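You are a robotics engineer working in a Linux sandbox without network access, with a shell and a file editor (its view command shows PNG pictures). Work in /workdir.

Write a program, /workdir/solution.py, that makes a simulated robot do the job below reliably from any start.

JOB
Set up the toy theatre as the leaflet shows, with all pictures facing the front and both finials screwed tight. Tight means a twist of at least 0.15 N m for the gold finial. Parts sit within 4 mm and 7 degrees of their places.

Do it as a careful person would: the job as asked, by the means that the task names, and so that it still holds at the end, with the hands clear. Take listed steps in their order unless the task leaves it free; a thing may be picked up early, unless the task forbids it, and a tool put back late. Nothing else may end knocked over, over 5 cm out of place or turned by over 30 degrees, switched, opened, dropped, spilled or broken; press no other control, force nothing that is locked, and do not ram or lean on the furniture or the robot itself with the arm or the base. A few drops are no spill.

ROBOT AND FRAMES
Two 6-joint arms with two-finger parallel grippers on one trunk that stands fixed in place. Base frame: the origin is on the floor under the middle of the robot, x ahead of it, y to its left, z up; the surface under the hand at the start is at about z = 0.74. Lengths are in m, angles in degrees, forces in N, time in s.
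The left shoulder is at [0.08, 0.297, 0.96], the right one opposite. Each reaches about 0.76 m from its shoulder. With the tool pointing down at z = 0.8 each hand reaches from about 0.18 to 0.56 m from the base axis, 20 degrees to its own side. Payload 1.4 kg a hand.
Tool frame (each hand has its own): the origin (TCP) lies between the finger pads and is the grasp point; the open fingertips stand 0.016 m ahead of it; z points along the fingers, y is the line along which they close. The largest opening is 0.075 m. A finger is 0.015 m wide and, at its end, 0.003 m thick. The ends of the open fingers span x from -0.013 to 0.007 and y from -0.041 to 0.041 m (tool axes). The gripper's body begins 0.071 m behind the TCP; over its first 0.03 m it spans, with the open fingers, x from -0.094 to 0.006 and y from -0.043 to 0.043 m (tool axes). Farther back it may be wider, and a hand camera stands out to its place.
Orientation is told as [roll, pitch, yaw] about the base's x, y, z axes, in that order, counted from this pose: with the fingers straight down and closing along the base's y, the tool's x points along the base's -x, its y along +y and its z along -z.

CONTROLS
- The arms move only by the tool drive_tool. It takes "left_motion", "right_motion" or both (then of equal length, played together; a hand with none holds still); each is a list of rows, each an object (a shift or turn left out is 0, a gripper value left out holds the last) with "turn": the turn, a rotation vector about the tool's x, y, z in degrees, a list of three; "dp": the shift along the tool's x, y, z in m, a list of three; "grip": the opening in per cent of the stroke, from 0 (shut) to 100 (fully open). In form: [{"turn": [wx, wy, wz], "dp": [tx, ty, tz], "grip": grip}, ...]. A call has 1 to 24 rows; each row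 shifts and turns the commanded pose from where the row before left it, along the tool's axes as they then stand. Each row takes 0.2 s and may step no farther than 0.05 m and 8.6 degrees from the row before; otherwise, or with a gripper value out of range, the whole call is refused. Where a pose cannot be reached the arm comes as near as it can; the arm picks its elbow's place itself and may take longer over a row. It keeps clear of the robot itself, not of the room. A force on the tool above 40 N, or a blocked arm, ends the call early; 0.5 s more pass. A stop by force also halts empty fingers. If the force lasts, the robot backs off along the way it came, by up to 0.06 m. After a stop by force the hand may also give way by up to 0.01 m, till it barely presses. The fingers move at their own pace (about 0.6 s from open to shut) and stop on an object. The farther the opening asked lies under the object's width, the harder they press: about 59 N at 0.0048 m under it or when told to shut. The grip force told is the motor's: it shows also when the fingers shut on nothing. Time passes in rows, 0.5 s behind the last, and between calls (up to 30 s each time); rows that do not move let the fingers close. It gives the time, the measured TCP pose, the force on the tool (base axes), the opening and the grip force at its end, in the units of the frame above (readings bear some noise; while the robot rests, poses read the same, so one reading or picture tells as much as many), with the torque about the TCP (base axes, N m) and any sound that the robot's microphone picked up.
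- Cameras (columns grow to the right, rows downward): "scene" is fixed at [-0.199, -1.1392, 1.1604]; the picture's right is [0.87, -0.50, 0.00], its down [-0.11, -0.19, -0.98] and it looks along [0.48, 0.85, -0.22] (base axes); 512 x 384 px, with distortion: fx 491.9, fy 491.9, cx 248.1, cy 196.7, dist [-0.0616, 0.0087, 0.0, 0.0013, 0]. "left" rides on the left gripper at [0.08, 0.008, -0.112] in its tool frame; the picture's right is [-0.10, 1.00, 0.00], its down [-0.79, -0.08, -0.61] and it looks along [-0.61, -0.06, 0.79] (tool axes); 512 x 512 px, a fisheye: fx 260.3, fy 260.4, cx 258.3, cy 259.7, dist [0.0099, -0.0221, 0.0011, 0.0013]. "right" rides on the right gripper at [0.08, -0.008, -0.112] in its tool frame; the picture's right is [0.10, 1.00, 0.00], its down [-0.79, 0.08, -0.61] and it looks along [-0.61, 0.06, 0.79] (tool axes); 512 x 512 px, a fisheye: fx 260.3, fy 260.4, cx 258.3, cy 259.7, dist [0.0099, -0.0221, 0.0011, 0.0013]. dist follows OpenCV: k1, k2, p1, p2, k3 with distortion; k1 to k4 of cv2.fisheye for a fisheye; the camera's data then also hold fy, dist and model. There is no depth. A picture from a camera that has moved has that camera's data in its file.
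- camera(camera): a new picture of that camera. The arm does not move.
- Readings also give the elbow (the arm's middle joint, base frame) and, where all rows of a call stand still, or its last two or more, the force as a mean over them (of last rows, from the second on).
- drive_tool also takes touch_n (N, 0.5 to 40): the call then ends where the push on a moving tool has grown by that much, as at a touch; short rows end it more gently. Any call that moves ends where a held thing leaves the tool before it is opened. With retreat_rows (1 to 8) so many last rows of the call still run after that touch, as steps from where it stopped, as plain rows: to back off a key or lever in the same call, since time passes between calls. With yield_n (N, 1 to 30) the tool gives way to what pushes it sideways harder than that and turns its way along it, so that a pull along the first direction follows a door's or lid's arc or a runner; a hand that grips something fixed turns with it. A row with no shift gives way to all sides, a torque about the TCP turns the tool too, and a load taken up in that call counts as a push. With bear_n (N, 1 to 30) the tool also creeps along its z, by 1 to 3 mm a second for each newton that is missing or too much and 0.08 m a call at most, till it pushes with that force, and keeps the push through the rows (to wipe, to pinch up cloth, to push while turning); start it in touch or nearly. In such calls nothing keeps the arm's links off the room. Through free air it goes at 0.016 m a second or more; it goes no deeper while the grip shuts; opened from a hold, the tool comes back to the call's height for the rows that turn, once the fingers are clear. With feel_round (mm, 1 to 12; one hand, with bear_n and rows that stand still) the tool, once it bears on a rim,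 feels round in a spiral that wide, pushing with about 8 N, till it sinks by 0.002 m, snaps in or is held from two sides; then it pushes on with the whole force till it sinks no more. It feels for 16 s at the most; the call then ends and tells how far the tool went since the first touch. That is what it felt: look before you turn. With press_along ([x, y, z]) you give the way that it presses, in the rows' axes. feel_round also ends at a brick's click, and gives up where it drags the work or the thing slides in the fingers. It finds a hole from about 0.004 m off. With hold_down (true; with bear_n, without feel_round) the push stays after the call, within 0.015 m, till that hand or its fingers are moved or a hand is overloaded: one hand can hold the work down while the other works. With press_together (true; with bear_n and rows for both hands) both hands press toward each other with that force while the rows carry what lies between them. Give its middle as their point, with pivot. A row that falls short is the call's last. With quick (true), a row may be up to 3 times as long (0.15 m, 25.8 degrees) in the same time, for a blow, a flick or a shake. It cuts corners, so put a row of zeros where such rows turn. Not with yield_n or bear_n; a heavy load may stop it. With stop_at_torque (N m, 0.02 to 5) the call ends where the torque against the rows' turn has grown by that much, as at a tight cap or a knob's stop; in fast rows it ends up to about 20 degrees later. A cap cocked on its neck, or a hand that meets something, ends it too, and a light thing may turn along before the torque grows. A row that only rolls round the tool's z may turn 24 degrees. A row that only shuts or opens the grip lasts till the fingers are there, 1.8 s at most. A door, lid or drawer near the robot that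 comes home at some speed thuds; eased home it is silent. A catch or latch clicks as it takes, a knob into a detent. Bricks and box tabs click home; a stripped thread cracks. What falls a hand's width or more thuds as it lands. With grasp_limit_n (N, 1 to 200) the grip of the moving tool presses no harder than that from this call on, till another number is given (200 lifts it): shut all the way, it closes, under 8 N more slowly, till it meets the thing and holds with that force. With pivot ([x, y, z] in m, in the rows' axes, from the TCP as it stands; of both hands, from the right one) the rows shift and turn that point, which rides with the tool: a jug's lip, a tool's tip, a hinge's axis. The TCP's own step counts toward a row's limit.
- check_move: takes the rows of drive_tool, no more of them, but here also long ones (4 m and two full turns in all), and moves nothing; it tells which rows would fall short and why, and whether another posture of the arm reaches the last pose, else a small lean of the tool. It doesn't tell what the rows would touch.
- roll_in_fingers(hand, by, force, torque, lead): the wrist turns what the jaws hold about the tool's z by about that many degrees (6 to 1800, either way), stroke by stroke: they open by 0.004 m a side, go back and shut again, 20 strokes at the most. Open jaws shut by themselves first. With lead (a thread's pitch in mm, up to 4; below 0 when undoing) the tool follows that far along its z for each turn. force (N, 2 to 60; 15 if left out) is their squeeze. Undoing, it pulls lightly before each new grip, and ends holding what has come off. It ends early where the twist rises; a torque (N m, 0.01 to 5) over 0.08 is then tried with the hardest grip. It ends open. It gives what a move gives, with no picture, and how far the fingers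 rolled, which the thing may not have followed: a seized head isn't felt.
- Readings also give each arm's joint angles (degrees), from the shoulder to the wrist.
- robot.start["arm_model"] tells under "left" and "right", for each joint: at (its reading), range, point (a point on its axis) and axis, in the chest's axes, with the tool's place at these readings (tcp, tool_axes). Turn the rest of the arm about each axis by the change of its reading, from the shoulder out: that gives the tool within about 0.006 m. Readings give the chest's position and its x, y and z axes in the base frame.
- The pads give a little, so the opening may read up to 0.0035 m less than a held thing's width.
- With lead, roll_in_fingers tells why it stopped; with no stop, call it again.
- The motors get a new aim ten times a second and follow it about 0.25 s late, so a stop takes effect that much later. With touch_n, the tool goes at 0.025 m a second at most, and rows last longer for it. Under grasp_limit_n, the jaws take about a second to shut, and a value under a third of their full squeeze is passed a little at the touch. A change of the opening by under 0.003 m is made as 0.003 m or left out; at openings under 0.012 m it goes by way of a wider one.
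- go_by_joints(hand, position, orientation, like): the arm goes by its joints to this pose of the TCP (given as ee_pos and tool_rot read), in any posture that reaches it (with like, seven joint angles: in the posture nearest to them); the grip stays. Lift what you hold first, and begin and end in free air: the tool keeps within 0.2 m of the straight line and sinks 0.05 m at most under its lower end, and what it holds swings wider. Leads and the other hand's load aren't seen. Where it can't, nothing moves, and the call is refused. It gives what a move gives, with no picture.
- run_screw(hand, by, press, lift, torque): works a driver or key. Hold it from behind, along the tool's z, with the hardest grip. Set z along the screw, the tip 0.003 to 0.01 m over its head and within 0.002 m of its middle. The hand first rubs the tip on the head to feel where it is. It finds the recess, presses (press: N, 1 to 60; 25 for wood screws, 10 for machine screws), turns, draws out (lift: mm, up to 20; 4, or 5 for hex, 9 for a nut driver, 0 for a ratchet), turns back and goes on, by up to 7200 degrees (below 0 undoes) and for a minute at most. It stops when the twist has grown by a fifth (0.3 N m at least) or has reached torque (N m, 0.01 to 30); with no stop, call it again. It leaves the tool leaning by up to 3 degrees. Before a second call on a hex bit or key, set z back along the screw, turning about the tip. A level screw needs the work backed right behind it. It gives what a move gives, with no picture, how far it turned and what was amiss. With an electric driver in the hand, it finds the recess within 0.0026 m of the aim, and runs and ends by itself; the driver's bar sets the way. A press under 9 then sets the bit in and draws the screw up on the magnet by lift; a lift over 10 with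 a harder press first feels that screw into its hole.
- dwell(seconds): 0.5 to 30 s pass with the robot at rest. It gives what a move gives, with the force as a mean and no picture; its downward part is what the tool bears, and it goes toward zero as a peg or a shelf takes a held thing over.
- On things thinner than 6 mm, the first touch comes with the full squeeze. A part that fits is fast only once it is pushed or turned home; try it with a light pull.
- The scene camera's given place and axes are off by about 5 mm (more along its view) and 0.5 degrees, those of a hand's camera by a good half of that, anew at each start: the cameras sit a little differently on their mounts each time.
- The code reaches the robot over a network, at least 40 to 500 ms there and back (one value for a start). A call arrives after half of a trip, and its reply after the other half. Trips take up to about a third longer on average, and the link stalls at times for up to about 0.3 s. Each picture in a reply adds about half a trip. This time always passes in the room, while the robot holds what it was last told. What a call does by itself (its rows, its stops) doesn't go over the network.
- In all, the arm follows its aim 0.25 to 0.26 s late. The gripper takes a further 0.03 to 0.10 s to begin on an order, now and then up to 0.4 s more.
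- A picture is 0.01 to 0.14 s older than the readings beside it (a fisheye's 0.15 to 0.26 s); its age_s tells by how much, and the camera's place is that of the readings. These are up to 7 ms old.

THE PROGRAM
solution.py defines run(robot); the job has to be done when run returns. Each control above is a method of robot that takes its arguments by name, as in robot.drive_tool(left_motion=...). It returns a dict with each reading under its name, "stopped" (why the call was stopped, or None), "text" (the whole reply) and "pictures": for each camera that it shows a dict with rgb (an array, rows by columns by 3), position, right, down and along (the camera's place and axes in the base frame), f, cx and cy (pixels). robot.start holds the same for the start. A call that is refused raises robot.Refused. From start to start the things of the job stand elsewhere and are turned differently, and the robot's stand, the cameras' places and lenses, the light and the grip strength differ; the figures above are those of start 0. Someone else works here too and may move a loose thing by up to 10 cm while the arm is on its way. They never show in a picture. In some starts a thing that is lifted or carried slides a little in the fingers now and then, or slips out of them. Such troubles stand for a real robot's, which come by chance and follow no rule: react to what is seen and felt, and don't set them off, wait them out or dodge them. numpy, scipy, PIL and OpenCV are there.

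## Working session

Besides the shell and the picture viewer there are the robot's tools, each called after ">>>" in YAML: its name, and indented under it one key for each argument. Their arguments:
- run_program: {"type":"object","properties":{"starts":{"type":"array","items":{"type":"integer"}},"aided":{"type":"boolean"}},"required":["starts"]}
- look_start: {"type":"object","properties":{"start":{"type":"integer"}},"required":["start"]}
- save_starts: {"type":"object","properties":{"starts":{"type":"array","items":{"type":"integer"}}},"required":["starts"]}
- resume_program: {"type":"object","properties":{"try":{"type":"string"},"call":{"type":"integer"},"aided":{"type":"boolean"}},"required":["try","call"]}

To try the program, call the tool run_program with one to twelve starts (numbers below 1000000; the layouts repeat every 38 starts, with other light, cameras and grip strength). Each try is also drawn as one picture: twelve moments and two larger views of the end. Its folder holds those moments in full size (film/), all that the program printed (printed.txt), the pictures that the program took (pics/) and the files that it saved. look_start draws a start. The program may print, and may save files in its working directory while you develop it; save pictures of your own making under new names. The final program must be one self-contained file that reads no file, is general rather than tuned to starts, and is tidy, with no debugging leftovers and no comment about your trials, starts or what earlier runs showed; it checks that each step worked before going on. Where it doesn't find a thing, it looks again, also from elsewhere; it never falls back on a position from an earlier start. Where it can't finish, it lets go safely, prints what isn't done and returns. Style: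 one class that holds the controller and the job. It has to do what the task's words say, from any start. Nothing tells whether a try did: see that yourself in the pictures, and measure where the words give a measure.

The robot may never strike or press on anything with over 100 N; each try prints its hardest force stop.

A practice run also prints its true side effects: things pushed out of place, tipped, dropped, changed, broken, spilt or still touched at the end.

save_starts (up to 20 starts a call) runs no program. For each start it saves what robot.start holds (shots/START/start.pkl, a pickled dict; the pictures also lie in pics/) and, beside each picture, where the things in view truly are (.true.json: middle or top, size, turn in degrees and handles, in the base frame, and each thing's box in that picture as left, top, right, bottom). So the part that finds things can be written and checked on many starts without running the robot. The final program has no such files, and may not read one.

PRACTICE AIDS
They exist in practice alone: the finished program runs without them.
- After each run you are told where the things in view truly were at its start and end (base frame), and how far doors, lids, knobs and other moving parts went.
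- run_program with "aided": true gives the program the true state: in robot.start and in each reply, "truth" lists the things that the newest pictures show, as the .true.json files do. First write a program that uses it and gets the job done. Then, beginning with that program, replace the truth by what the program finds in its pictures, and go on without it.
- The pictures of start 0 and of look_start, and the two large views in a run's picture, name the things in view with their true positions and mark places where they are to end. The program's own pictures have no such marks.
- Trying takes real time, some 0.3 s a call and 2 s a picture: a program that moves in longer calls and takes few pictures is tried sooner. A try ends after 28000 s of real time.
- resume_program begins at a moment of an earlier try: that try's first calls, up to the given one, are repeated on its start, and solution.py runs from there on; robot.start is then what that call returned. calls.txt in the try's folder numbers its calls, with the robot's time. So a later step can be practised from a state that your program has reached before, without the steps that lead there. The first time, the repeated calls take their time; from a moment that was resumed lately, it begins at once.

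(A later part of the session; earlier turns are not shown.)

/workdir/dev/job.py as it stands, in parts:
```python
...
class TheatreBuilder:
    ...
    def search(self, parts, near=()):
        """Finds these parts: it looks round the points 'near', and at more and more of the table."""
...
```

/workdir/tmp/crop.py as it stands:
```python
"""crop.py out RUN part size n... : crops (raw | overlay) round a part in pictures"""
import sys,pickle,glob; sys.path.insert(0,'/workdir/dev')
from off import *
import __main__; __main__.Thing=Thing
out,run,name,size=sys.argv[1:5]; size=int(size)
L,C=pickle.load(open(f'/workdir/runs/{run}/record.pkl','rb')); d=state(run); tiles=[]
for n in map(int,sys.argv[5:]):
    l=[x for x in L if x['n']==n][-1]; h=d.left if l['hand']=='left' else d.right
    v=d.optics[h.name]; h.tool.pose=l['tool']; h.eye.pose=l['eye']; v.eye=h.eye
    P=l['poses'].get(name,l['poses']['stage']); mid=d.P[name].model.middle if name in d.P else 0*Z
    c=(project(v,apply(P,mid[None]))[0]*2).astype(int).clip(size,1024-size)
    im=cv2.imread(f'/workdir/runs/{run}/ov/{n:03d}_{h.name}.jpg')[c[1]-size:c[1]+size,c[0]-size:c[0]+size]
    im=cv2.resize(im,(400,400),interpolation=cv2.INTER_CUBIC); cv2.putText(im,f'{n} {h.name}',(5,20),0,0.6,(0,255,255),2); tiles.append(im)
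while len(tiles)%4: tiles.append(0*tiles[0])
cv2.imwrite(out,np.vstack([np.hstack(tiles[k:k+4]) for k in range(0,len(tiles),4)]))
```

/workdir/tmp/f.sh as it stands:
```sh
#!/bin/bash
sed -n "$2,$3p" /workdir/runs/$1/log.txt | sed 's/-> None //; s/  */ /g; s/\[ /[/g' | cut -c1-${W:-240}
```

>>> run_program:
  starts: [217,219,220,221,222,224,225,193,197,198,199,202]

```text
start 217: the program ran to its end; ended at 622 s after 257 calls; force stops 0; side effects: none; picture: runs/041_start217/film.png
truly, at the start (base frame, m): flower bank cutout middle [0.333, 0.22, 0.765], turned -90.0 degrees; creature cutout middle [0.387, 0.219, 0.796], turned -90.0 degrees; oak tree cutout middle [0.443, 0.27, 0.804], turned -90.0 degrees; pine tree cutout middle [0.443, 0.17, 0.8], turned -90.0 degrees; tower cutout middle [0.44, -0.315, 0.81], turned -90.0 degrees; mountain cutout middle [0.501, 0.22, 0.791], turned -90.0 degrees; night sky cutout middle [0.559, 0.22, 0.815], turned -90.0 degrees; left curtain post middle [0.609, -0.402, 0.754], turned 113.0 degrees; right curtain post middle [0.423, -0.375, 0.754], turned 105.0 degrees; theatre arch middle [0.445, -0.2, 0.774], turned -180.0 degrees; gold finial middle [0.35, -0.265, 0.759], turned -90.0 degrees; gold finial middle [0.363, -0.316, 0.759], turned -112.0 degrees; theatre parts board middle [0.445, -0.03, 0.752], turned -90.0 degrees; theatre stage middle [0.47, -0.03, 0.755], turned -90.0 degrees
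truly, at the end (base frame, m): flower bank cutout middle [0.42, -0.03, 0.772], turned -90.0 degrees; creature cutout middle [0.444, -0.033, 0.804], turned -90.0 degrees; oak tree cutout middle [0.468, 0.028, 0.811], turned -91.0 degrees; pine tree cutout middle [0.468, -0.102, 0.807], turned -90.0 degrees; tower cutout middle [0.492, -0.072, 0.817], turned -90.0 degrees; mountain cutout middle [0.516, -0.03, 0.799], turned -90.0 degrees; night sky cutout middle [0.559, 0.22, 0.815], turned -90.0 degrees; left curtain post middle [0.61, -0.402, 0.754], turned 113.0 degrees; right curtain post middle [0.423, -0.375, 0.754], turned 105.0 degrees; theatre arch middle [0.445, -0.2, 0.774], turned -180.0 degrees; gold finial middle [0.35, -0.265, 0.759], turned -90.0 degrees; gold finial middle [0.363, -0.316, 0.759], turned -112.0 degrees; folded red t-shirt middle [0.6, -0.564, 0.771], turned -89.0 degrees; theatre stage middle [0.47, -0.03, 0.755], turned -90.0 degrees; theatre parts board middle [0.445, -0.03, 0.752], turned -90.0 degrees; folded red t-shirt middle [0.61, -0.56, 0.75], turned -91.0 degrees
setback: the left hand finds no free way
setback: the left hand finds no free way
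setback: the left hand finds no free way
setback: the left hand finds no free way
setback: the left hand finds no free way
giving up
Not done: night sky, left post, right post, arch, right finial, left finial
real 1756s

start 219: the program ran to its end; ended at 1451 s after 656 calls; force stops 0; side effects: none; picture: runs/041_start219/film.png
truly, at the start (base frame, m): flower bank cutout middle [0.283, 0.17, 0.765], turned -90.0 degrees; creature cutout middle [0.337, 0.169, 0.796], turned -90.0 degrees; oak tree cutout middle [0.393, 0.22, 0.804], turned -90.0 degrees; pine tree cutout middle [0.393, 0.12, 0.8], turned -90.0 degrees; tower cutout middle [0.39, -0.365, 0.81], turned -90.0 degrees; mountain cutout middle [0.451, 0.17, 0.791], turned -90.0 degrees; night sky cutout middle [0.509, 0.17, 0.815], turned -90.0 degrees; left curtain post middle [0.561, -0.046, 0.751], turned -13.0 degrees; right curtain post middle [0.484, -0.386, 0.758], turned -76.0 degrees; theatre arch middle [0.395, -0.25, 0.774], turned 180.0 degrees; gold finial middle [0.318, -0.293, 0.759], turned -120.0 degrees; gold finial middle [0.3, -0.395, 0.759], turned -90.0 degrees; theatre parts board middle [0.395, -0.08, 0.752], turned -90.0 degrees; theatre stage middle [0.42, -0.08, 0.755], turned -90.0 degrees
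truly, at the end (base frame, m): flower bank cutout middle [0.37, -0.081, 0.772], turned -90.0 degrees; creature cutout middle [0.394, -0.084, 0.804], turned -90.0 degrees; oak tree cutout middle [0.418, -0.022, 0.811], turned -91.0 degrees; pine tree cutout middle [0.418, -0.153, 0.807], turned -90.0 degrees; tower cutout middle [0.442, -0.123, 0.817], turned -90.0 degrees; mountain cutout middle [0.466, -0.081, 0.799], turned -90.0 degrees; night sky cutout middle [0.49, -0.081, 0.823], turned -90.0 degrees; left curtain post middle [0.35, 0.007, 0.834], turned -94.0 degrees; right curtain post middle [0.351, -0.167, 0.834], turned -93.0 degrees; theatre arch middle [0.348, -0.08, 0.908], turned -90.0 degrees; gold finial middle [0.35, 0.02, 0.921], turned 62.0 degrees; gold finial middle [0.35, -0.18, 0.921], turned 33.0 degrees; theatre stage middle [0.42, -0.081, 0.755], turned -90.0 degrees; theatre parts board middle [0.395, -0.08, 0.752], turned -90.0 degrees; folded red t-shirt middle [0.55, -0.615, 0.771], turned -89.0 degrees; folded red t-shirt middle [0.56, -0.611, 0.75], turned -91.0 degrees
The theatre is set up.
real 2789s

start 220: the program ran to its end; ended at 1399 s after 693 calls; force stops 0; side effects: none; picture: runs/041_start220/film.png
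truly, at the start (base frame, m): flower bank cutout middle [0.333, 0.12, 0.765], turned -90.0 degrees; creature cutout middle [0.387, 0.119, 0.796], turned -90.0 degrees; oak tree cutout middle [0.443, 0.17, 0.804], turned -90.0 degrees; pine tree cutout middle [0.443, 0.07, 0.8], turned -90.0 degrees; tower cutout middle [0.44, -0.415, 0.81], turned -90.0 degrees; mountain cutout middle [0.501, 0.12, 0.791], turned -90.0 degrees; night sky cutout middle [0.559, 0.12, 0.815], turned -90.0 degrees; left curtain post middle [0.545, -0.373, 0.829], turned -90.0 degrees; right curtain post middle [0.595, -0.481, 0.754], turned 149.0 degrees; theatre arch middle [0.33, -0.16, 0.761], turned -113.0 degrees; gold finial middle [0.365, -0.342, 0.759], turned 168.0 degrees; gold finial middle [0.354, -0.416, 0.759], turned -73.0 degrees; theatre parts board middle [0.445, -0.13, 0.752], turned -90.0 degrees; theatre stage middle [0.47, -0.13, 0.755], turned -90.0 degrees
truly, at the end (base frame, m): flower bank cutout middle [0.42, -0.129, 0.772], turned -91.0 degrees; creature cutout middle [0.444, -0.133, 0.804], turned -91.0 degrees; oak tree cutout middle [0.469, -0.071, 0.811], turned -91.0 degrees; pine tree cutout middle [0.467, -0.202, 0.807], turned -90.0 degrees; tower cutout middle [0.492, -0.172, 0.817], turned -90.0 degrees; mountain cutout middle [0.516, -0.13, 0.799], turned -91.0 degrees; night sky cutout middle [0.54, -0.13, 0.823], turned -91.0 degrees; left curtain post middle [0.4, -0.042, 0.834], turned -94.0 degrees; right curtain post middle [0.4, -0.216, 0.834], turned -93.0 degrees; theatre arch middle [0.398, -0.129, 0.908], turned -90.0 degrees; gold finial middle [0.399, -0.229, 0.921], turned -40.0 degrees; gold finial middle [0.401, -0.029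, 0.921], turned 102.0 degrees; theatre parts board middle [0.445, -0.13, 0.752], turned -90.0 degrees; theatre stage middle [0.47, -0.13, 0.755], turned -91.0 degrees
setback: the right hand finds no free way
The theatre is set up.
real 2813s

start 221: the program ran to its end; ended at 1635 s after 854 calls; force stops 0; side effects: none; picture: runs/041_start221/film.png
truly, at the start (base frame, m): flower bank cutout middle [0.333, 0.22, 0.765], turned -90.0 degrees; creature cutout middle [0.387, 0.219, 0.796], turned -90.0 degrees; oak tree cutout middle [0.443, 0.27, 0.804], turned -90.0 degrees; pine tree cutout middle [0.443, 0.17, 0.8], turned -90.0 degrees; tower cutout middle [0.44, -0.315, 0.81], turned -90.0 degrees; mountain cutout middle [0.501, 0.22, 0.791], turned -90.0 degrees; night sky cutout middle [0.559, 0.22, 0.815], turned -90.0 degrees; left curtain post middle [0.599, -0.383, 0.754], turned 125.0 degrees; right curtain post middle [0.31, -0.348, 0.754], turned 7.0 degrees; theatre arch middle [0.445, -0.2, 0.774], turned -180.0 degrees; gold finial middle [0.352, -0.25, 0.759], turned 106.0 degrees; gold finial middle [0.35, -0.345, 0.759], turned -90.0 degrees; theatre parts board middle [0.445, -0.03, 0.752], turned -90.0 degrees; theatre stage middle [0.47, -0.03, 0.755], turned -90.0 degrees
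truly, at the end (base frame, m): flower bank cutout middle [0.42, -0.029, 0.772], turned -90.0 degrees; creature cutout middle [0.442, -0.033, 0.804], turned -90.0 degrees; oak tree cutout middle [0.469, 0.029, 0.811], turned -90.0 degrees; pine tree cutout middle [0.468, -0.101, 0.807], turned -90.0 degrees; tower cutout middle [0.492, -0.072, 0.817], turned -90.0 degrees; mountain cutout middle [0.517, -0.03, 0.799], turned -90.0 degrees; night sky cutout middle [0.54, -0.03, 0.823], turned -90.0 degrees; left curtain post middle [0.4, 0.058, 0.834], turned -94.0 degrees; right curtain post middle [0.401, -0.116, 0.834], turned -93.0 degrees; theatre arch middle [0.398, -0.029, 0.908], turned -90.0 degrees; gold finial middle [0.4, -0.129, 0.921], turned -100.0 degrees; gold finial middle [0.401, 0.071, 0.921], turned 57.0 degrees; theatre stage middle [0.47, -0.03, 0.755], turned -90.0 degrees; theatre parts board middle [0.445, -0.03, 0.752], turned -90.0 degrees; folded red t-shirt middle [0.6, -0.564, 0.771], turned -89.0 degrees
The theatre is set up.
real 3015s

start 222: the program ran to its end; ended at 752 s after 355 calls; force stops 0; side effects: none; picture: runs/041_start222/film.png
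truly, at the start (base frame, m): flower bank cutout middle [0.233, 0.22, 0.765], turned -90.0 degrees; creature cutout middle [0.287, 0.219, 0.796], turned -90.0 degrees; oak tree cutout middle [0.343, 0.27, 0.804], turned -90.0 degrees; pine tree cutout middle [0.343, 0.17, 0.8], turned -90.0 degrees; tower cutout middle [0.34, -0.315, 0.81], turned -90.0 degrees; mountain cutout middle [0.401, 0.22, 0.791], turned -90.0 degrees; night sky cutout middle [0.459, 0.22, 0.815], turned -90.0 degrees; left curtain post middle [0.211, -0.135, 0.754], turned -1.0 degrees; right curtain post middle [0.444, -0.379, 0.754], turned -90.0 degrees; theatre arch middle [0.345, -0.2, 0.774], turned 180.0 degrees; gold finial middle [0.25, -0.265, 0.759], turned -90.0 degrees; gold finial middle [0.25, -0.345, 0.759], turned -90.0 degrees; theatre stage middle [0.37, -0.03, 0.755], turned -90.0 degrees; theatre parts board middle [0.345, -0.03, 0.752], turned -90.0 degrees; theatre leaflet middle [0.663, 0.01, 0.873], turned -81.0 degrees
truly, at the end (base frame, m): flower bank cutout middle [0.32, -0.03, 0.772], turned -90.0 degrees; creature cutout middle [0.344, -0.033, 0.804], turned -90.0 degrees; oak tree cutout middle [0.368, 0.028, 0.811], turned -90.0 degrees; pine tree cutout middle [0.368, -0.102, 0.807], turned -90.0 degrees; tower cutout middle [0.392, -0.072, 0.817], turned -90.0 degrees; mountain cutout middle [0.416, -0.03, 0.799], turned -90.0 degrees; night sky cutout middle [0.438, -0.03, 0.823], turned -90.0 degrees; left curtain post middle [0.211, -0.135, 0.754], turned -1.0 degrees; right curtain post middle [0.3, -0.117, 0.834], turned -88.0 degrees; theatre arch middle [0.345, -0.2, 0.774], turned 180.0 degrees; gold finial middle [0.25, -0.265, 0.759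], turned -90.0 degrees; gold finial middle [0.25, -0.345, 0.759], turned -90.0 degrees; folded red t-shirt middle [0.5, -0.565, 0.771], turned -89.0 degrees; folded red t-shirt middle [0.51, -0.561, 0.75], turned -91.0 degrees; theatre stage middle [0.37, -0.03, 0.755], turned -90.0 degrees; theatre parts board middle [0.345, -0.03, 0.752], turned -90.0 degrees
setback: the fingers missed the left post
setback: the left hand is held up on its way
setback: the left hand is held up on its way
setback: the left hand is held up on its way
setback: the left hand is held up on its way
giving up
Not done: left post, arch, right finial, left finial
real 1609s

start 224: the program ran to its end; ended at 1883 s after 1159 calls; force stops 0; side effects: none; picture: runs/041_start224/film.png
truly, at the start (base frame, m): flower bank cutout middle [0.333, 0.27, 0.765], turned -90.0 degrees; creature cutout middle [0.387, 0.269, 0.796], turned -90.0 degrees; oak tree cutout middle [0.443, 0.32, 0.804], turned -90.0 degrees; pine tree cutout middle [0.443, 0.22, 0.8], turned -90.0 degrees; tower cutout middle [0.44, -0.265, 0.81], turned -90.0 degrees; mountain cutout middle [0.501, 0.27, 0.791], turned -90.0 degrees; night sky cutout middle [0.559, 0.27, 0.815], turned -90.0 degrees; left curtain post middle [0.31, -0.036, 0.754], turned -136.0 degrees; right curtain post middle [0.337, -0.35, 0.754], turned -142.0 degrees; theatre arch middle [0.297, -0.172, 0.76], turned -84.0 degrees; gold finial middle [0.35, -0.151, 0.759], turned 66.0 degrees; gold finial middle [0.358, -0.255, 0.759], turned 8.0 degrees; theatre parts board middle [0.445, 0.02, 0.752], turned -90.0 degrees; theatre stage middle [0.47, 0.02, 0.755], turned -90.0 degrees
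truly, at the end (base frame, m): flower bank cutout middle [0.419, 0.014, 0.772], turned -90.0 degrees; creature cutout middle [0.443, 0.011, 0.804], turned -90.0 degrees; oak tree cutout middle [0.47, 0.072, 0.811], turned -90.0 degrees; pine tree cutout middle [0.468, -0.058, 0.807], turned -90.0 degrees; tower cutout middle [0.491, -0.028, 0.817], turned -90.0 degrees; mountain cutout middle [0.515, 0.014, 0.799], turned -90.0 degrees; night sky cutout middle [0.539, 0.015, 0.823], turned -90.0 degrees; left curtain post middle [0.398, 0.101, 0.834], turned -91.0 degrees; right curtain post middle [0.4, -0.074, 0.834], turned -90.0 degrees; theatre arch middle [0.453, 0.168, 0.761], turned 1.0 degrees; gold finial middle [0.35, -0.159, 0.759], turned 67.0 degrees; gold finial middle [0.359, -0.263, 0.759], turned 9.0 degrees; folded red t-shirt middle [0.6, -0.515, 0.771], turned -89.0 degrees; folded red t-shirt middle [0.61, -0.511, 0.75], turned -91.0 degrees
setback: the arch doesn't go in
setback: the arch doesn't go in
setback: the arch doesn't go in
setback: the arch doesn't go in
setback: the arch doesn't go in
giving up
Not done: arch, right finial, left finial
real 3756s

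start 225: the program ran to its end; ended at 377 s after 316 calls; force stops 0; side effects: tee pile was pushed out of place; flat pine is still touched; picture: runs/041_start225/film.png
truly, at the start (base frame, m): flower bank cutout middle [0.333, 0.17, 0.765], turned -90.0 degrees; creature cutout middle [0.387, 0.169, 0.796], turned -90.0 degrees; oak tree cutout middle [0.443, 0.22, 0.804], turned -90.0 degrees; pine tree cutout middle [0.443, 0.12, 0.8], turned -90.0 degrees; tower cutout middle [0.44, -0.365, 0.81], turned -90.0 degrees; mountain cutout middle [0.501, 0.17, 0.791], turned -90.0 degrees; night sky cutout middle [0.559, 0.17, 0.815], turned -90.0 degrees; left curtain post middle [0.545, -0.323, 0.829], turned -90.0 degrees; right curtain post middle [0.376, -0.528, 0.748], turned -103.0 degrees; theatre arch middle [0.445, -0.25, 0.774], turned -180.0 degrees; gold finial middle [0.35, -0.315, 0.759], turned -90.0 degrees; gold finial middle [0.35, -0.395, 0.759], turned -90.0 degrees; folded red t-shirt middle [0.6, -0.614, 0.771], turned -89.0 degrees; folded red t-shirt middle [0.61, -0.61, 0.75], turned -91.0 degrees
truly, at the end (base frame, m): flower bank cutout middle [0.439, -0.193, 0.772], turned -88.0 degrees; creature cutout middle [0.461, -0.195, 0.804], turned -88.0 degrees; oak tree cutout middle [0.46, 0.108, 0.804], turned -89.0 degrees; pine tree cutout middle [0.268, -0.355, 0.941], turned -179.0 degrees; tower cutout middle [0.467, -0.477, 0.81], turned -89.0 degrees; mountain cutout middle [0.515, 0.059, 0.791], turned -89.0 degrees; night sky cutout middle [0.568, 0.06, 0.815], turned -89.0 degrees; left curtain post middle [0.571, -0.433, 0.829], turned -88.0 degrees; right curtain post middle [0.389,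 -0.592, 0.748], turned -83.0 degrees; theatre arch middle [0.469, -0.362, 0.774], turned -179.0 degrees; gold finial middle [0.376, -0.429, 0.759], turned -89.0 degrees; gold finial middle [0.378, -0.51, 0.759], turned -89.0 degrees; theatre parts board middle [0.465, -0.192, 0.752], turned -89.0 degrees; theatre stage middle [0.489, -0.191, 0.755], turned -88.0 degrees
setback: the pine tree isn't seen where it should be
setback: the pine tree isn't seen where it should be
setback: the pine tree isn't seen where it should be
setback: the pine tree isn't seen where it should be
setback: the pine tree isn't seen where it should be
giving up
Not done: pine tree, oak tree, tower, mountain, night sky, left post, right post, arch, right finial, left finial
real 1265s

start 193: the program ran to its end; ended at 1394 s after 754 calls; force stops 0; side effects: none; picture: runs/041_start193/film.png
truly, at the start (base frame, m): flower bank cutout middle [0.333, 0.22, 0.765], turned -90.0 degrees; creature cutout middle [0.387, 0.219, 0.796], turned -90.0 degrees; oak tree cutout middle [0.443, 0.27, 0.804], turned -90.0 degrees; pine tree cutout middle [0.443, 0.17, 0.8], turned -90.0 degrees; tower cutout middle [0.44, -0.315, 0.81], turned -90.0 degrees; mountain cutout middle [0.501, 0.22, 0.791], turned -90.0 degrees; night sky cutout middle [0.559, 0.22, 0.815], turned -90.0 degrees; left curtain post middle [0.321, -0.074, 0.754], turned 0.0 degrees; right curtain post middle [0.347, -0.441, 0.752], turned -134.0 degrees; theatre arch middle [0.445, -0.2, 0.774], turned 180.0 degrees; gold finial middle [0.35, -0.265, 0.759], turned -90.0 degrees; gold finial middle [0.35, -0.345, 0.759], turned -90.0 degrees; theatre parts board middle [0.445, -0.03,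 0.752], turned -90.0 degrees; theatre stage middle [0.47, -0.03, 0.755], turned -90.0 degrees
truly, at the end (base frame, m): flower bank cutout middle [0.412, -0.031, 0.772], turned -89.0 degrees; creature cutout middle [0.436, -0.034, 0.804], turned -89.0 degrees; oak tree cutout middle [0.459, 0.027, 0.811], turned -90.0 degrees; pine tree cutout middle [0.461, -0.103, 0.807], turned -89.0 degrees; tower cutout middle [0.484, -0.072, 0.817], turned -89.0 degrees; mountain cutout middle [0.508, -0.03, 0.799], turned -89.0 degrees; night sky cutout middle [0.532, -0.029, 0.823], turned -89.0 degrees; left curtain post middle [0.39, 0.056, 0.834], turned -92.0 degrees; right curtain post middle [0.394, -0.118, 0.834], turned -92.0 degrees; theatre arch middle [0.39, -0.031, 0.908], turned -89.0 degrees; gold finial middle [0.391, 0.069, 0.921], turned 44.0 degrees; gold finial middle [0.393, -0.131, 0.921], turned -63.0 degrees; theatre stage middle [0.462, -0.03, 0.755], turned -89.0 degrees; folded red t-shirt middle [0.6, -0.565, 0.771], turned -89.0 degrees; theatre parts board middle [0.436, -0.031, 0.752], turned -89.0 degrees
The theatre is set up.
real 2793s

start 197: the program ran to its end; ended at 1641 s after 870 calls; force stops 0; side effects: none; picture: runs/041_start197/film.png
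truly, at the start (base frame, m): flower bank cutout middle [0.233, 0.27, 0.765], turned -90.0 degrees; creature cutout middle [0.287, 0.269, 0.796], turned -90.0 degrees; oak tree cutout middle [0.343, 0.32, 0.804], turned -90.0 degrees; pine tree cutout middle [0.343, 0.22, 0.8], turned -90.0 degrees; tower cutout middle [0.34, -0.265, 0.81], turned -90.0 degrees; mountain cutout middle [0.401, 0.27, 0.791], turned -90.0 degrees; night sky cutout middle [0.459, 0.27, 0.815], turned -90.0 degrees; left curtain post middle [0.445, -0.223, 0.829], turned -91.0 degrees; right curtain post middle [0.42, -0.23, 0.778], turned 73.0 degrees; theatre arch middle [0.345, -0.15, 0.774], turned -180.0 degrees; gold finial middle [0.267, -0.209, 0.759], turned 176.0 degrees; gold finial middle [0.252, -0.262, 0.759], turned 26.0 degrees; folded red t-shirt middle [0.5, -0.514, 0.771], turned -89.0 degrees; folded red t-shirt middle [0.51, -0.51, 0.75], turned -91.0 degrees; theatre stage middle [0.37, 0.02, 0.755], turned -90.0 degrees; theatre parts board middle [0.345, 0.02, 0.752], turned -90.0 degrees
truly, at the end (base frame, m): flower bank cutout middle [0.32, 0.02, 0.772], turned -90.0 degrees; creature cutout middle [0.344, 0.017, 0.804], turned -90.0 degrees; oak tree cutout middle [0.368, 0.078, 0.811], turned -90.0 degrees; pine tree cutout middle [0.368, -0.052, 0.807], turned -90.0 degrees; tower cutout middle [0.392, -0.022, 0.817], turned -90.0 degrees; mountain cutout middle [0.416, 0.02, 0.799], turned -90.0 degrees; night sky cutout middle [0.44, 0.02, 0.823], turned -90.0 degrees; left curtain post middle [0.299, 0.107, 0.835], turned -93.0 degrees; right curtain post middle [0.3, -0.067, 0.835], turned -93.0 degrees; theatre arch middle [0.297, 0.02, 0.908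], turned -90.0 degrees; gold finial middle [0.299, -0.08, 0.921], turned -105.0 degrees; gold finial middle [0.299, 0.12, 0.921], turned -174.0 degrees; folded red t-shirt middle [0.5, -0.514, 0.771], turned -89.0 degrees; folded red t-shirt middle [0.51, -0.51, 0.75], turned -91.0 degrees; theatre parts board middle [0.345, 0.02, 0.752], turned -90.0 degrees; theatre stage middle [0.37, 0.02, 0.755], turned -90.0 degrees
The theatre is set up.
real 3071s

start 198: the program ran to its end; ended at 1441 s after 694 calls; force stops 0; side effects: none; picture: runs/041_start198/film.png
truly, at the start (base frame, m): flower bank cutout middle [0.333, 0.17, 0.765], turned -90.0 degrees; creature cutout middle [0.387, 0.169, 0.796], turned -90.0 degrees; oak tree cutout middle [0.443, 0.22, 0.804], turned -90.0 degrees; pine tree cutout middle [0.443, 0.12, 0.8], turned -90.0 degrees; tower cutout middle [0.44, -0.365, 0.81], turned -90.0 degrees; mountain cutout middle [0.501, 0.17, 0.791], turned -90.0 degrees; night sky cutout middle [0.559, 0.17, 0.815], turned -90.0 degrees; left curtain post middle [0.545, -0.323, 0.829], turned -90.0 degrees; right curtain post middle [0.391, -0.354, 0.754], turned -2.0 degrees; theatre arch middle [0.445, -0.25, 0.774], turned 180.0 degrees; gold finial middle [0.35, -0.315, 0.759], turned -90.0 degrees; gold finial middle [0.339, -0.41, 0.759], turned 102.0 degrees; theatre parts board middle [0.445, -0.08, 0.752], turned -90.0 degrees; theatre stage middle [0.47, -0.08, 0.755], turned -90.0 degrees
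truly, at the end (base frame, m): flower bank cutout middle [0.421, -0.08, 0.772], turned -90.0 degrees; creature cutout middle [0.445, -0.084, 0.804], turned -90.0 degrees; oak tree cutout middle [0.469, -0.022, 0.811], turned -89.0 degrees; pine tree cutout middle [0.469, -0.153, 0.807], turned -90.0 degrees; tower cutout middle [0.493, -0.123, 0.817], turned -90.0 degrees; mountain cutout middle [0.517, -0.081, 0.799], turned -90.0 degrees; night sky cutout middle [0.541, -0.081, 0.823], turned -90.0 degrees; left curtain post middle [0.4, 0.007, 0.834], turned -93.0 degrees; right curtain post middle [0.401, -0.167, 0.834], turned -93.0 degrees; theatre arch middle [0.398, -0.081, 0.908], turned -90.0 degrees; gold finial middle [0.401, 0.02, 0.921], turned -83.0 degrees; gold finial middle [0.4, -0.18, 0.921], turned 139.0 degrees; theatre stage middle [0.471, -0.08, 0.755], turned -90.0 degrees; theatre parts board middle [0.445, -0.08, 0.752], turned -90.0 degrees
The theatre is set up.
real 2863s

start 199: the program ran to its end; ended at 1807 s after 902 calls; force stops 0; side effects: none; picture: runs/041_start199/film.png
truly, at the start (base frame, m): flower bank cutout middle [0.333, 0.27, 0.765], turned -90.0 degrees; creature cutout middle [0.387, 0.269, 0.796], turned -90.0 degrees; oak tree cutout middle [0.443, 0.32, 0.804], turned -90.0 degrees; pine tree cutout middle [0.443, 0.22, 0.8], turned -90.0 degrees; tower cutout middle [0.44, -0.265, 0.81], turned -90.0 degrees; mountain cutout middle [0.501, 0.27, 0.791], turned -90.0 degrees; night sky cutout middle [0.559, 0.27, 0.815], turned -90.0 degrees; left curtain post middle [0.544, -0.223, 0.829], turned -93.0 degrees; right curtain post middle [0.52, -0.271, 0.754], turned 120.0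 degrees; theatre arch middle [0.445, -0.15, 0.774], turned -180.0 degrees; gold finial middle [0.35, -0.215, 0.759], turned -90.0 degrees; gold finial middle [0.35, -0.295, 0.759], turned -90.0 degrees; theatre parts board middle [0.445, 0.02, 0.752], turned -90.0 degrees; theatre stage middle [0.47, 0.02, 0.755], turned -90.0 degrees; folded red t-shirt middle [0.6, -0.514, 0.771], turned -89.0 degrees; folded red t-shirt middle [0.61, -0.51, 0.75], turned -91.0 degrees
truly, at the end (base frame, m): flower bank cutout middle [0.42, 0.015, 0.772], turned -90.0 degrees; creature cutout middle [0.444, 0.012, 0.804], turned -91.0 degrees; oak tree cutout middle [0.468, 0.073, 0.811], turned -90.0 degrees; pine tree cutout middle [0.468, -0.057, 0.807], turned -91.0 degrees; tower cutout middle [0.492, -0.027, 0.817], turned -90.0 degrees; mountain cutout middle [0.516, 0.015, 0.799], turned -90.0 degrees; night sky cutout middle [0.54, 0.015, 0.823], turned -90.0 degrees; left curtain post middle [0.4, 0.102, 0.834], turned -93.0 degrees; right curtain post middle [0.401, -0.071, 0.834], turned -93.0 degrees; theatre arch middle [0.398, 0.015, 0.908], turned -90.0 degrees; gold finial middle [0.4, -0.084, 0.921], turned 42.0 degrees; gold finial middle [0.401, 0.115, 0.921], turned -61.0 degrees; folded red t-shirt middle [0.6, -0.514, 0.771], turned -89.0 degrees; folded red t-shirt middle [0.61, -0.51, 0.75], turned -91.0 degrees; theatre parts board middle [0.445, 0.015, 0.752], turned -90.0 degrees
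The theatre is set up.
real 3466s

start 202: the program ran to its end; ended at 2002 s after 983 calls; force stops 0; side effects: none; picture: runs/041_start202/film.png
truly, at the start (base frame, m): flower bank cutout middle [0.383, 0.27, 0.765], turned -90.0 degrees; creature cutout middle [0.437, 0.269, 0.796], turned -90.0 degrees; oak tree cutout middle [0.493, 0.32, 0.804], turned -90.0 degrees; pine tree cutout middle [0.493, 0.22, 0.8], turned -90.0 degrees; tower cutout middle [0.49, -0.265, 0.81], turned -90.0 degrees; mountain cutout middle [0.551, 0.27, 0.791], turned -90.0 degrees; night sky cutout middle [0.609, 0.27, 0.815], turned -90.0 degrees; left curtain post middle [0.595, -0.223, 0.829], turned -90.0 degrees; right curtain post middle [0.5, -0.341, 0.767], turned 103.0 degrees; theatre arch middle [0.495, -0.15, 0.774], turned -180.0 degrees; gold finial middle [0.4, -0.215, 0.759], turned -90.0 degrees; gold finial middle [0.4, -0.295, 0.759], turned -90.0 degrees; theatre parts board middle [0.495, 0.02, 0.752], turned -90.0 degrees; theatre stage middle [0.52, 0.02, 0.755], turned -90.0 degrees; folded red t-shirt middle [0.65, -0.514, 0.771], turned -89.0 degrees; folded red t-shirt middle [0.66, -0.51, 0.75], turned -91.0 degrees
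truly, at the end (base frame, m): flower bank cutout middle [0.473, 0.011, 0.772], turned -90.0 degrees; creature cutout middle [0.497, 0.008, 0.804], turned -90.0 degrees; oak tree cutout middle [0.522, 0.069, 0.811], turned -91.0 degrees; pine tree cutout middle [0.521, -0.061, 0.807], turned -91.0 degrees; tower cutout middle [0.545, -0.031, 0.817], turned -90.0 degrees; mountain cutout middle [0.569, 0.011, 0.799], turned -90.0 degrees; night sky cutout middle [0.593, 0.011, 0.823], turned -90.0 degrees; left curtain post middle [0.453, 0.099, 0.834], turned -93.0 degrees; right curtain post middle [0.454, -0.075, 0.834], turned -93.0 degrees; theatre arch middle [0.451, 0.011, 0.908], turned -90.0 degrees; gold finial middle [0.453, -0.088, 0.921], turned 41.0 degrees; gold finial middle [0.454, 0.112, 0.921], turned 43.0 degrees
setback: the right post isn't seen where it should be
The theatre is set up.
real 3795s
```

```bash
cd /workdir
for s in 217 220 222 224 225 202; do echo "--- $s"; grep -n '!!' runs/041_start$s/log.txt | head -6; done; grep -n '== checkpoint' runs/041_start225/log.txt
```

```text
--- 217
357:#194 !! take: the left hand finds no free way
406:#209 !! take: the left hand finds no free way
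455:#224 !! take: the left hand finds no free way
504:#239 !! take: the left hand finds no free way
553:#254 !! take: the left hand finds no free way
--- 220
469:#258 !! take: the right hand finds no free way
--- 222
570:#313 !! take: the fingers missed the left post
595:#323 !! travel: the left hand is held up on its way
620:#333 !! travel: the left hand is held up on its way
645:#343 !! travel: the left hand is held up on its way
670:#353 !! travel: the left hand is held up on its way
--- 224
856:#536 !! peck: the arch doesn't go in
1016:#681 !! peck: the arch doesn't go in
1176:#826 !! peck: the arch doesn't go in
1336:#971 !! peck: the arch doesn't go in
1496:#1116 !! peck: the arch doesn't go in
--- 225
230:#131 !! insert: the pine tree isn't seen where it should be
278:#176 !! insert: the pine tree isn't seen where it should be
326:#221 !! insert: the pine tree isn't seen where it should be
374:#266 !! insert: the pine tree isn't seen where it should be
422:#311 !! insert: the pine tree isn't seen where it should be
430:#314 !! travel: the right hand is held up on its way
--- 202
732:#406 !! take: the right post isn't seen where it should be
55:== checkpoint 17 step t=70.5
59:== checkpoint 17 flower bank t=70.5
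123:== checkpoint 59 creature t=140.4
178:== checkpoint 91 pine tree t=189.7
231:== checkpoint 131 RECOVER t=229.3
279:== checkpoint 176 RECOVER t=257.4
327:== checkpoint 221 RECOVER t=287.6
375:== checkpoint 266 RECOVER t=322.1
440:== checkpoint 316 end t=376.8
```

View /workdir/runs/041_start225/film.png

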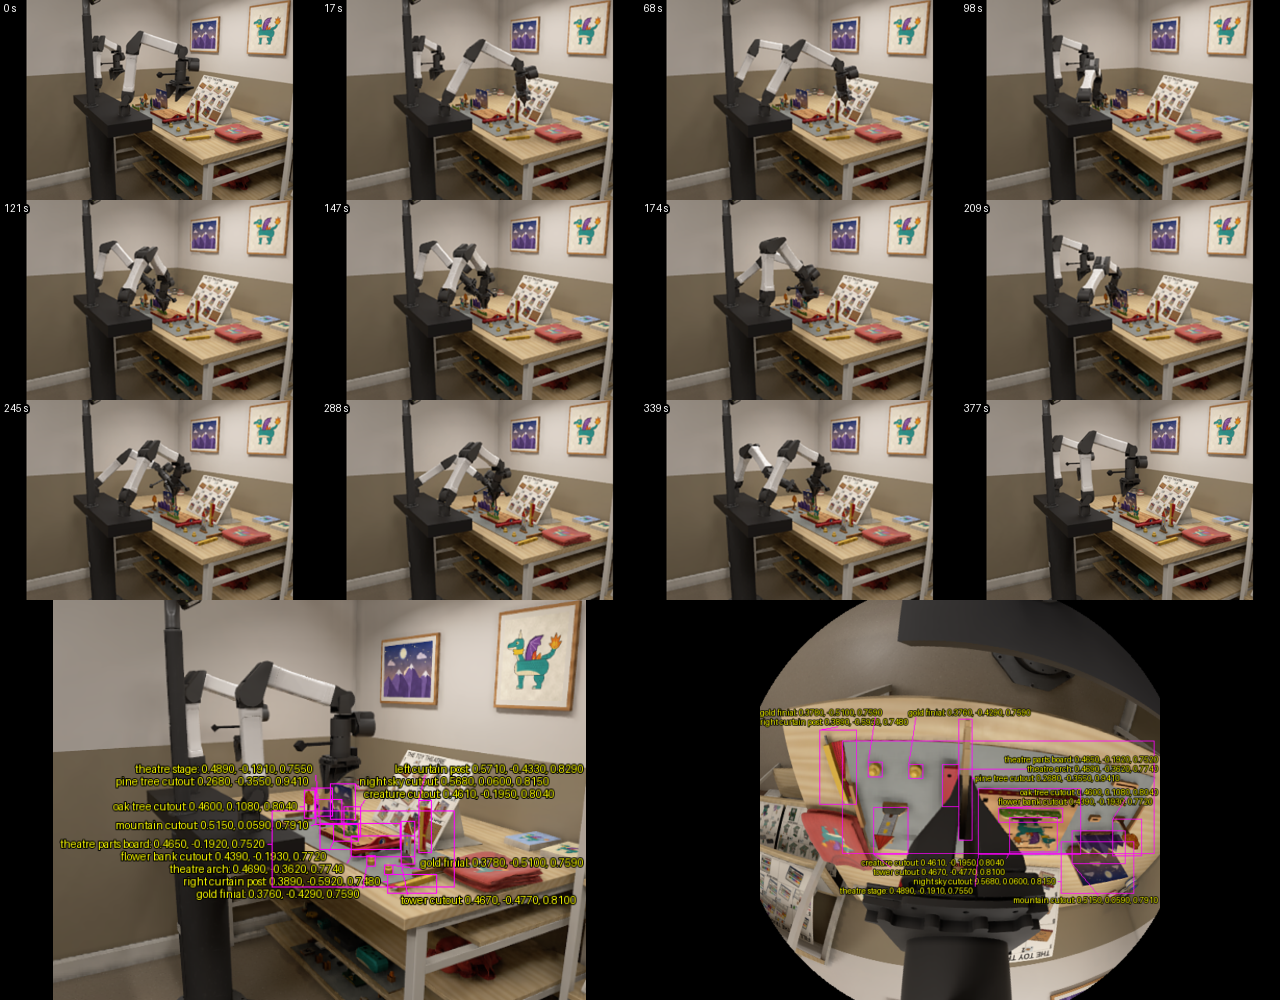

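```bash
cd /workdir; W=200 tmp/f.sh 041_start225 178 240 | grep -v "> aim\|< aim"
```

```text
== checkpoint 91 pine tree t=189.7
#91 > install pine tree
 #91 plan pine tree 0.6 r4 2s
 #91 > take pine tree thing
 #92 < set_opening right 0.018 1.9s F[-0.6 -0.1 1.3] w18.0
 #92 > park left
 #93 < travel left [270. 360. 970.] -> True 2.5s F[1.6 -0.5 0.1] w12.6 err[3.2 -2.2 -0.6 -0.3 -0.4 -0.3]
 #93 < park -> True 2.5s 
 #94 < travel right [442.4 89.5 883.1] -> True 3.0s F[2.9 3.4 0.9] w18.0 err[1. -1.2 3. 0.2 -0.2 -0.3]
 #95 align ok 0.1s [(903, 0.83)] {'stage': (117, 1.0), 'pine tree': (63, 0.9)} r[4.1 -0.8 -0.4 0.1 0.5 0.2] st[0.4 -0. 0. 0. 0. 0. ] pt[-0.1 0.1 0.1 -0. 0.2 0.1]
 pin seen 0.89 col 0.75 sh 0.95
 #96 < move right [443. 95.8 864.1] 1.2s F[-1.5 -1.6 -0.4] w18.0 err[0.9 0.5 2.9 0.3 -0.2 0.1]
 #97 align ok 0.2s [(907, 0.81)] {'stage': (108, 1.0), 'pine tree': (89, 0.74)} r[0.1 0.1 -0.5 0. 0. -0.2] pt[-0.2 0.1 0. -0. -0. 0.3]
 pin seen 0.88 col 0.76 sh 0.87
 #98 < move right [442.9 104. 840.4] 1.3s F[-4.8 -4.8 -0.2] w18.0 err[1.5 0.9 2.1 0.5 -0.4 -0.2]
 #99 align ok 0.1s [(890, 0.78)] {'stage': (101, 1.0), 'pine tree': (118, 0.58)} r[-0.5 0.1 -0.8 0.1 -0.1 -0.1] pt[0.4 -0. 0. 0. -0.1 -1.2]
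 pin seen 0.87 col 0.65 sh 0.81
 #100 < move right [442.5 108.1 825.9] 1.3s F[0.6 0.4 0.6] w18.0 err[-0.4 0.4 -2.9 -0. 0.2 0.1]
 #101 align ok 0.1s [(822, 0.81)] {'stage': (98, 1.0), 'pine tree': (97, 0.74)} r[1.7 -0.5 0.7 -0. 0.1 0. ] pt[-0.3 0. 0.1 -0. 0.1 0.3]
 pin seen 0.89 col 0.72 sh 0.93
 #102 < move right [442.5 108.4 826.1] 1.1s F[-1.4 -0.8 -0.4] w18.0 err[-0.5 -0.2 -0.8 0.1 0.1 -0.3]
 #103 < set_opening right 0 2.3s F[0.1 -0.2 0.2] w3.4
 #103 < take 18.8s 
 #104 < move right [443.4 108.1 855.3] 7.5s F[-5.1 -3.9 -10.2] w3.4 err[0.3 0. -25.7 -1. 0.7 0. ]
 #104 > insert pine tree right
 #105 < travel right [468.1 -164.3 873.1] -> True 28.4s F[2.8 -0.1 0.3] w3.4 err[1. 2.1 0.3 -0.2 -0. -0.2]
 #106 align BAD 0.4s [(1015, 0.14)] {'stage': (584, 0.07), 'pine tree': (89, 0.54)} r[0. 0. 0. 0. 0. 0.] pt[0. 0. 0. 0. 0. 0.]
 #107 align BAD 0.2s [(1011, 0.33)] {'stage': (586, 0.23), 'pine tree': (61, 0.44)} r[0. 0. 0. 0. 0. 0.] pt[0. 0. 0. 0. 0. 0.]
 #108 align BAD 0.2s [(1025, 0.34)] {'stage': (589, 0.24), 'pine tree': (64, 0.45)} r[0. 0. 0. 0. 0. 0.] pt[0. 0. 0. 0. 0. 0.]
 #109 align BAD 0.3s [(1041, 0.37)] {'stage': (612, 0.29), 'pine tree': (62, 0.45)} r[0. 0. 0. 0. 0. 0.] pt[0. 0. 0. 0. 0. 0.]
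 pin NOT seen 0.77 col 0.43 sh 0.45 miss [1.1 1.8 40.2 1. 1.8 40.3] tilt [-0.2 -0. -0.2]
 #110 align BAD 0.2s [(1025, 0.35)] {'stage': (598, 0.24), 'pine tree': (63, 0.57)} r[0. 0. 0. 0. 0. 0.] pt[0. 0. 0. 0. 0. 0.]
 #111 align BAD 0.2s [(1023, 0.35)] {'stage': (589, 0.23), 'pine tree': (64, 0.56)} r[0. 0. 0. 0. 0. 0.] pt[0. 0. 0. 0. 0. 0.]
 #112 align BAD 0.5s [(1028, 0.34)] {'stage': (596, 0.23), 'pine tree': (62, 0.56)} r[0. 0. 0. 0. 0. 0.] pt[0. 0. 0. 0. 0. 0.]
 #113 align BAD 0.3s [(1050, 0.37)] {'stage': (610, 0.28), 'pine tree': (62, 0.52)} r[0. 0. 0. 0. 0. 0.] pt[0. 0. 0. 0. 0. 0.]
 pin NOT seen 0.77 col 0.43 sh 0.52 miss [1.1 1.8 40.2 1. 1.8 40.3] tilt [-0.2 -0. -0.2]
 #113 > stand_by pine tree right array
 #114 < set_opening left 0 2.0s F[0.9 -0.1 0.7] w0.0
 #115 < travel left [528.4 -69.6 873.8] -> True 7.9s F[-7.2 3.8 0.6] w0.0 err[2. 1. 2.4 0. -0.2 0.1]
 #115 < stand_by -> [right,left] 10.5s 
 #117 align BAD 0.4s [(1047, 0.36), (781, 0.26)] {'stage': (1052, 0.21), 'pine tree': (131, 0.56)} r[0. 0. 0. 0. 0. 0.] l[0. 0. 0. 0. 0. 0.] pt[0. 0. 0. 0. 0. 0.]
 #119 align BAD 0.4s [(1023, 0.35), (799, 0.31)] {'stage': (1063, 0.23), 'pine tree': (128, 0.64)} r[0. 0. 0. 0. 0. 0.] l[0. 0. 0. 0. 0. 0.] pt[0. 0. 0. 0. 0. 0.]
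 #121 align BAD 0.4s [(976, 0.34), (778, 0.29)] {'stage': (988, 0.2), 'pine tree': (136, 0.67)} r[0. 0. 0. 0. 0. 0.] l[0. 0. 0. 0. 0. 0.] pt[0. 0. 0. 0. 0. 0.]
 #123 align BAD 0.4s [(942, 0.34), (785, 0.27)] {'stage': (948, 0.16), 'pine tree': (176, 0.57)} r[0. 0. 0. 0. 0. 0.] l[0. 0. 0. 0. 0. 0.] pt[0. 0. 0. 0. 0. 0.]
 pin NOT seen 0.82 col 0.31 sh 0.57 miss [0.8 1.4 39.9 0.7 1.4 40. ] tilt [-0.2 0.1 -0.2]
 #125 align BAD 0.4s [(1023, 0.36), (788, 0.32)] {'stage': (1051, 0.25), 'pine tree': (124, 0.6)} r[0. 0. 0. 0. 0. 0.] l[0. 0. 0. 0. 0. 0.] pt[0. 0. 0. 0. 0. 0.]
 #127 align BAD 0.5s [(1042, 0.37), (785, 0.32)] {'stage': (1068, 0.26), 'pine tree': (119, 0.62)} r[0. 0. 0. 0. 0. 0.] l[0. 0. 0. 0. 0. 0.] pt[0. 0. 0. 0. 0. 0.]
 #129 align BAD 0.4s [(983, 0.34), (796, 0.31)] {'stage': (1040, 0.22), 'pine tree': (128, 0.67)} r[0. 0. 0. 0. 0. 0.] l[0. 0. 0. 0. 0. 0.] pt[0. 0. 0. 0. 0. 0.]
 #131 align BAD 0.4s [(1025, 0.37), (823, 0.32)] {'stage': (1091, 0.27), 'pine tree': (107, 0.55)} r[0. 0. 0. 0. 0. 0.] l[0. 0. 0. 0. 0. 0.] pt[0. 0. 0. 0. 0. 0.]
 pin NOT seen 0.82 col 0.32 sh 0.55 miss [0.8 1.4 39.9 0.7 1.4 40. ] tilt [-0.2 0.1 -0.2]
#131 !! insert: the pine tree isn't seen where it should be
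== checkpoint 131 RECOVER t=229.3
#132 < move left [528.8 -43.7 893. ] 5.1s F[0.9 -1.9 0.2] w0.0 err[-0.3 -0.9 0.1 0. 0.2 -0.1]
#133 < move right [468.7 -162.7 902.9] 5.2s F[-0.2 0.2 -2.2] w3.4 err[-0.7 -0.9 0. -0.1 0.3 0. ]
#133 > examine pine tree
 #134 < travel left [509.4 -47.2 911.1] -> True 2.9s F[1.4 -1.4 -0.1] w0.0 err[0.9 0. -2.1 -0.1 0.6 0.3]
 #136 align BAD 0.4s [(904, 0.31), (1037, 0.32)] {'stage': (1019, 0.21), 'pine tree': (223, 0.54)} l[0. 0. 0. 0. 0. 0.] r[0. 0. 0. 0. 0. 0.] pt[0. 0. 0. 0. 0. 0.]
 #138 align BAD 0.4s [(912, 0.35), (1086, 0.34)] {'stage': (1106, 0.25), 'pine tree': (175, 0.6)} l[0. 0. 0. 0. 0. 0.] r[0. 0. 0. 0. 0. 0.] pt[0. 0. 0. 0. 0. 0.]
 #140 align BAD 0.4s [(948, 0.32), (1086, 0.36)] {'stage': (1143, 0.26), 'pine tree': (157, 0.49)} l[0. 0. 0. 0. 0. 0.] r[0. 0. 0. 0. 0. 0.] pt[0. 0. 0. 0. 0. 0.]
```

```bash
cd /workdir; cat > tmp/y1.py <<'E'
import re,glob,sys
rows=[]
for f in sorted(glob.glob('runs/03[4-9]*/log.txt')+glob.glob('runs/04*/log.txt')):
    L=open(f).read().split('\n'); name=None
    for i,l in enumerate(L):
        m=re.search(r'> take (.*) thing',l)
        if m: name=m.group(1)
        if '< take' in l and '< move' in L[i+1]:
            e=[float(x) for x in re.search(r'err\[(.*?)\]',L[i+1]).group(1).split()]; F=[float(x) for x in re.search(r'F\[(.*?)\]',L[i+1]).group(1).split()]
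            rows.append((e[2],f[5:-8],name,F,e[:3]))
rows.sort(); print(len(rows))
for r in rows[:14]: print(r)
import numpy as np; print(np.percentile([r[0] for r in rows],[1,5,50,95,99]))
E
python tmp/y1.py; python tmp/crop.py tmp/m.png 041_start225 "pine tree" 150 95 97 99 101
```

```text
548
(-26.6, '036_start117', 'night sky', [7.0, 4.7, -5.9], [-0.9, -1.0, -26.6])
(-25.7, '041_start225', 'pine tree', [-5.1, -3.9, -10.2], [0.3, 0.0, -25.7])
(-24.8, '041_start193', 'night sky', [7.0, 5.7, -5.8], [-0.4, -0.9, -24.8])
(-22.8, '040_start173', 'pine tree', [-2.6, -1.9, -11.1], [-0.3, -0.1, -22.8])
(-8.3, '035_start82', 'night sky', [-1.9, -0.9, -1.4], [-1.9, -0.8, -8.3])
(-7.1, '035_start113', 'night sky', [-0.4, 0.1, -1.3], [-1.0, -0.5, -7.1])
(-6.6, '040_start177', 'night sky', [-1.3, -0.9, 0.0], [-1.2, -1.7, -6.6])
(-5.7, '036_start129', 'night sky', [-0.8, -1.6, -1.7], [-0.5, 0.1, -5.7])
(-3.9, '041_start219', 'left post', [-1.1, 0.8, -1.8], [-1.0, 0.4, -3.9])
(-3.8, '036_start115', 'night sky', [0.4, -0.1, -1.1], [-1.1, 0.0, -3.8])
(-3.6, '034_start80', 'left post', [-0.3, 0.7, -0.8], [-1.2, -0.3, -3.6])
(-3.5, '041_start220', 'night sky', [2.4, 0.8, -1.1], [-0.5, -0.2, -3.5])
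(-3.4, '041_start220', 'right post', [0.9, -0.7, -0.6], [-1.2, -0.1, -3.4])
(-3.2, '040_start170', 'left finial', [-1.2, 0.4, -2.5], [-1.3, 1.4, -3.2])
[-6.865 -2.5   -0.4    1.2    2.4  ]
```

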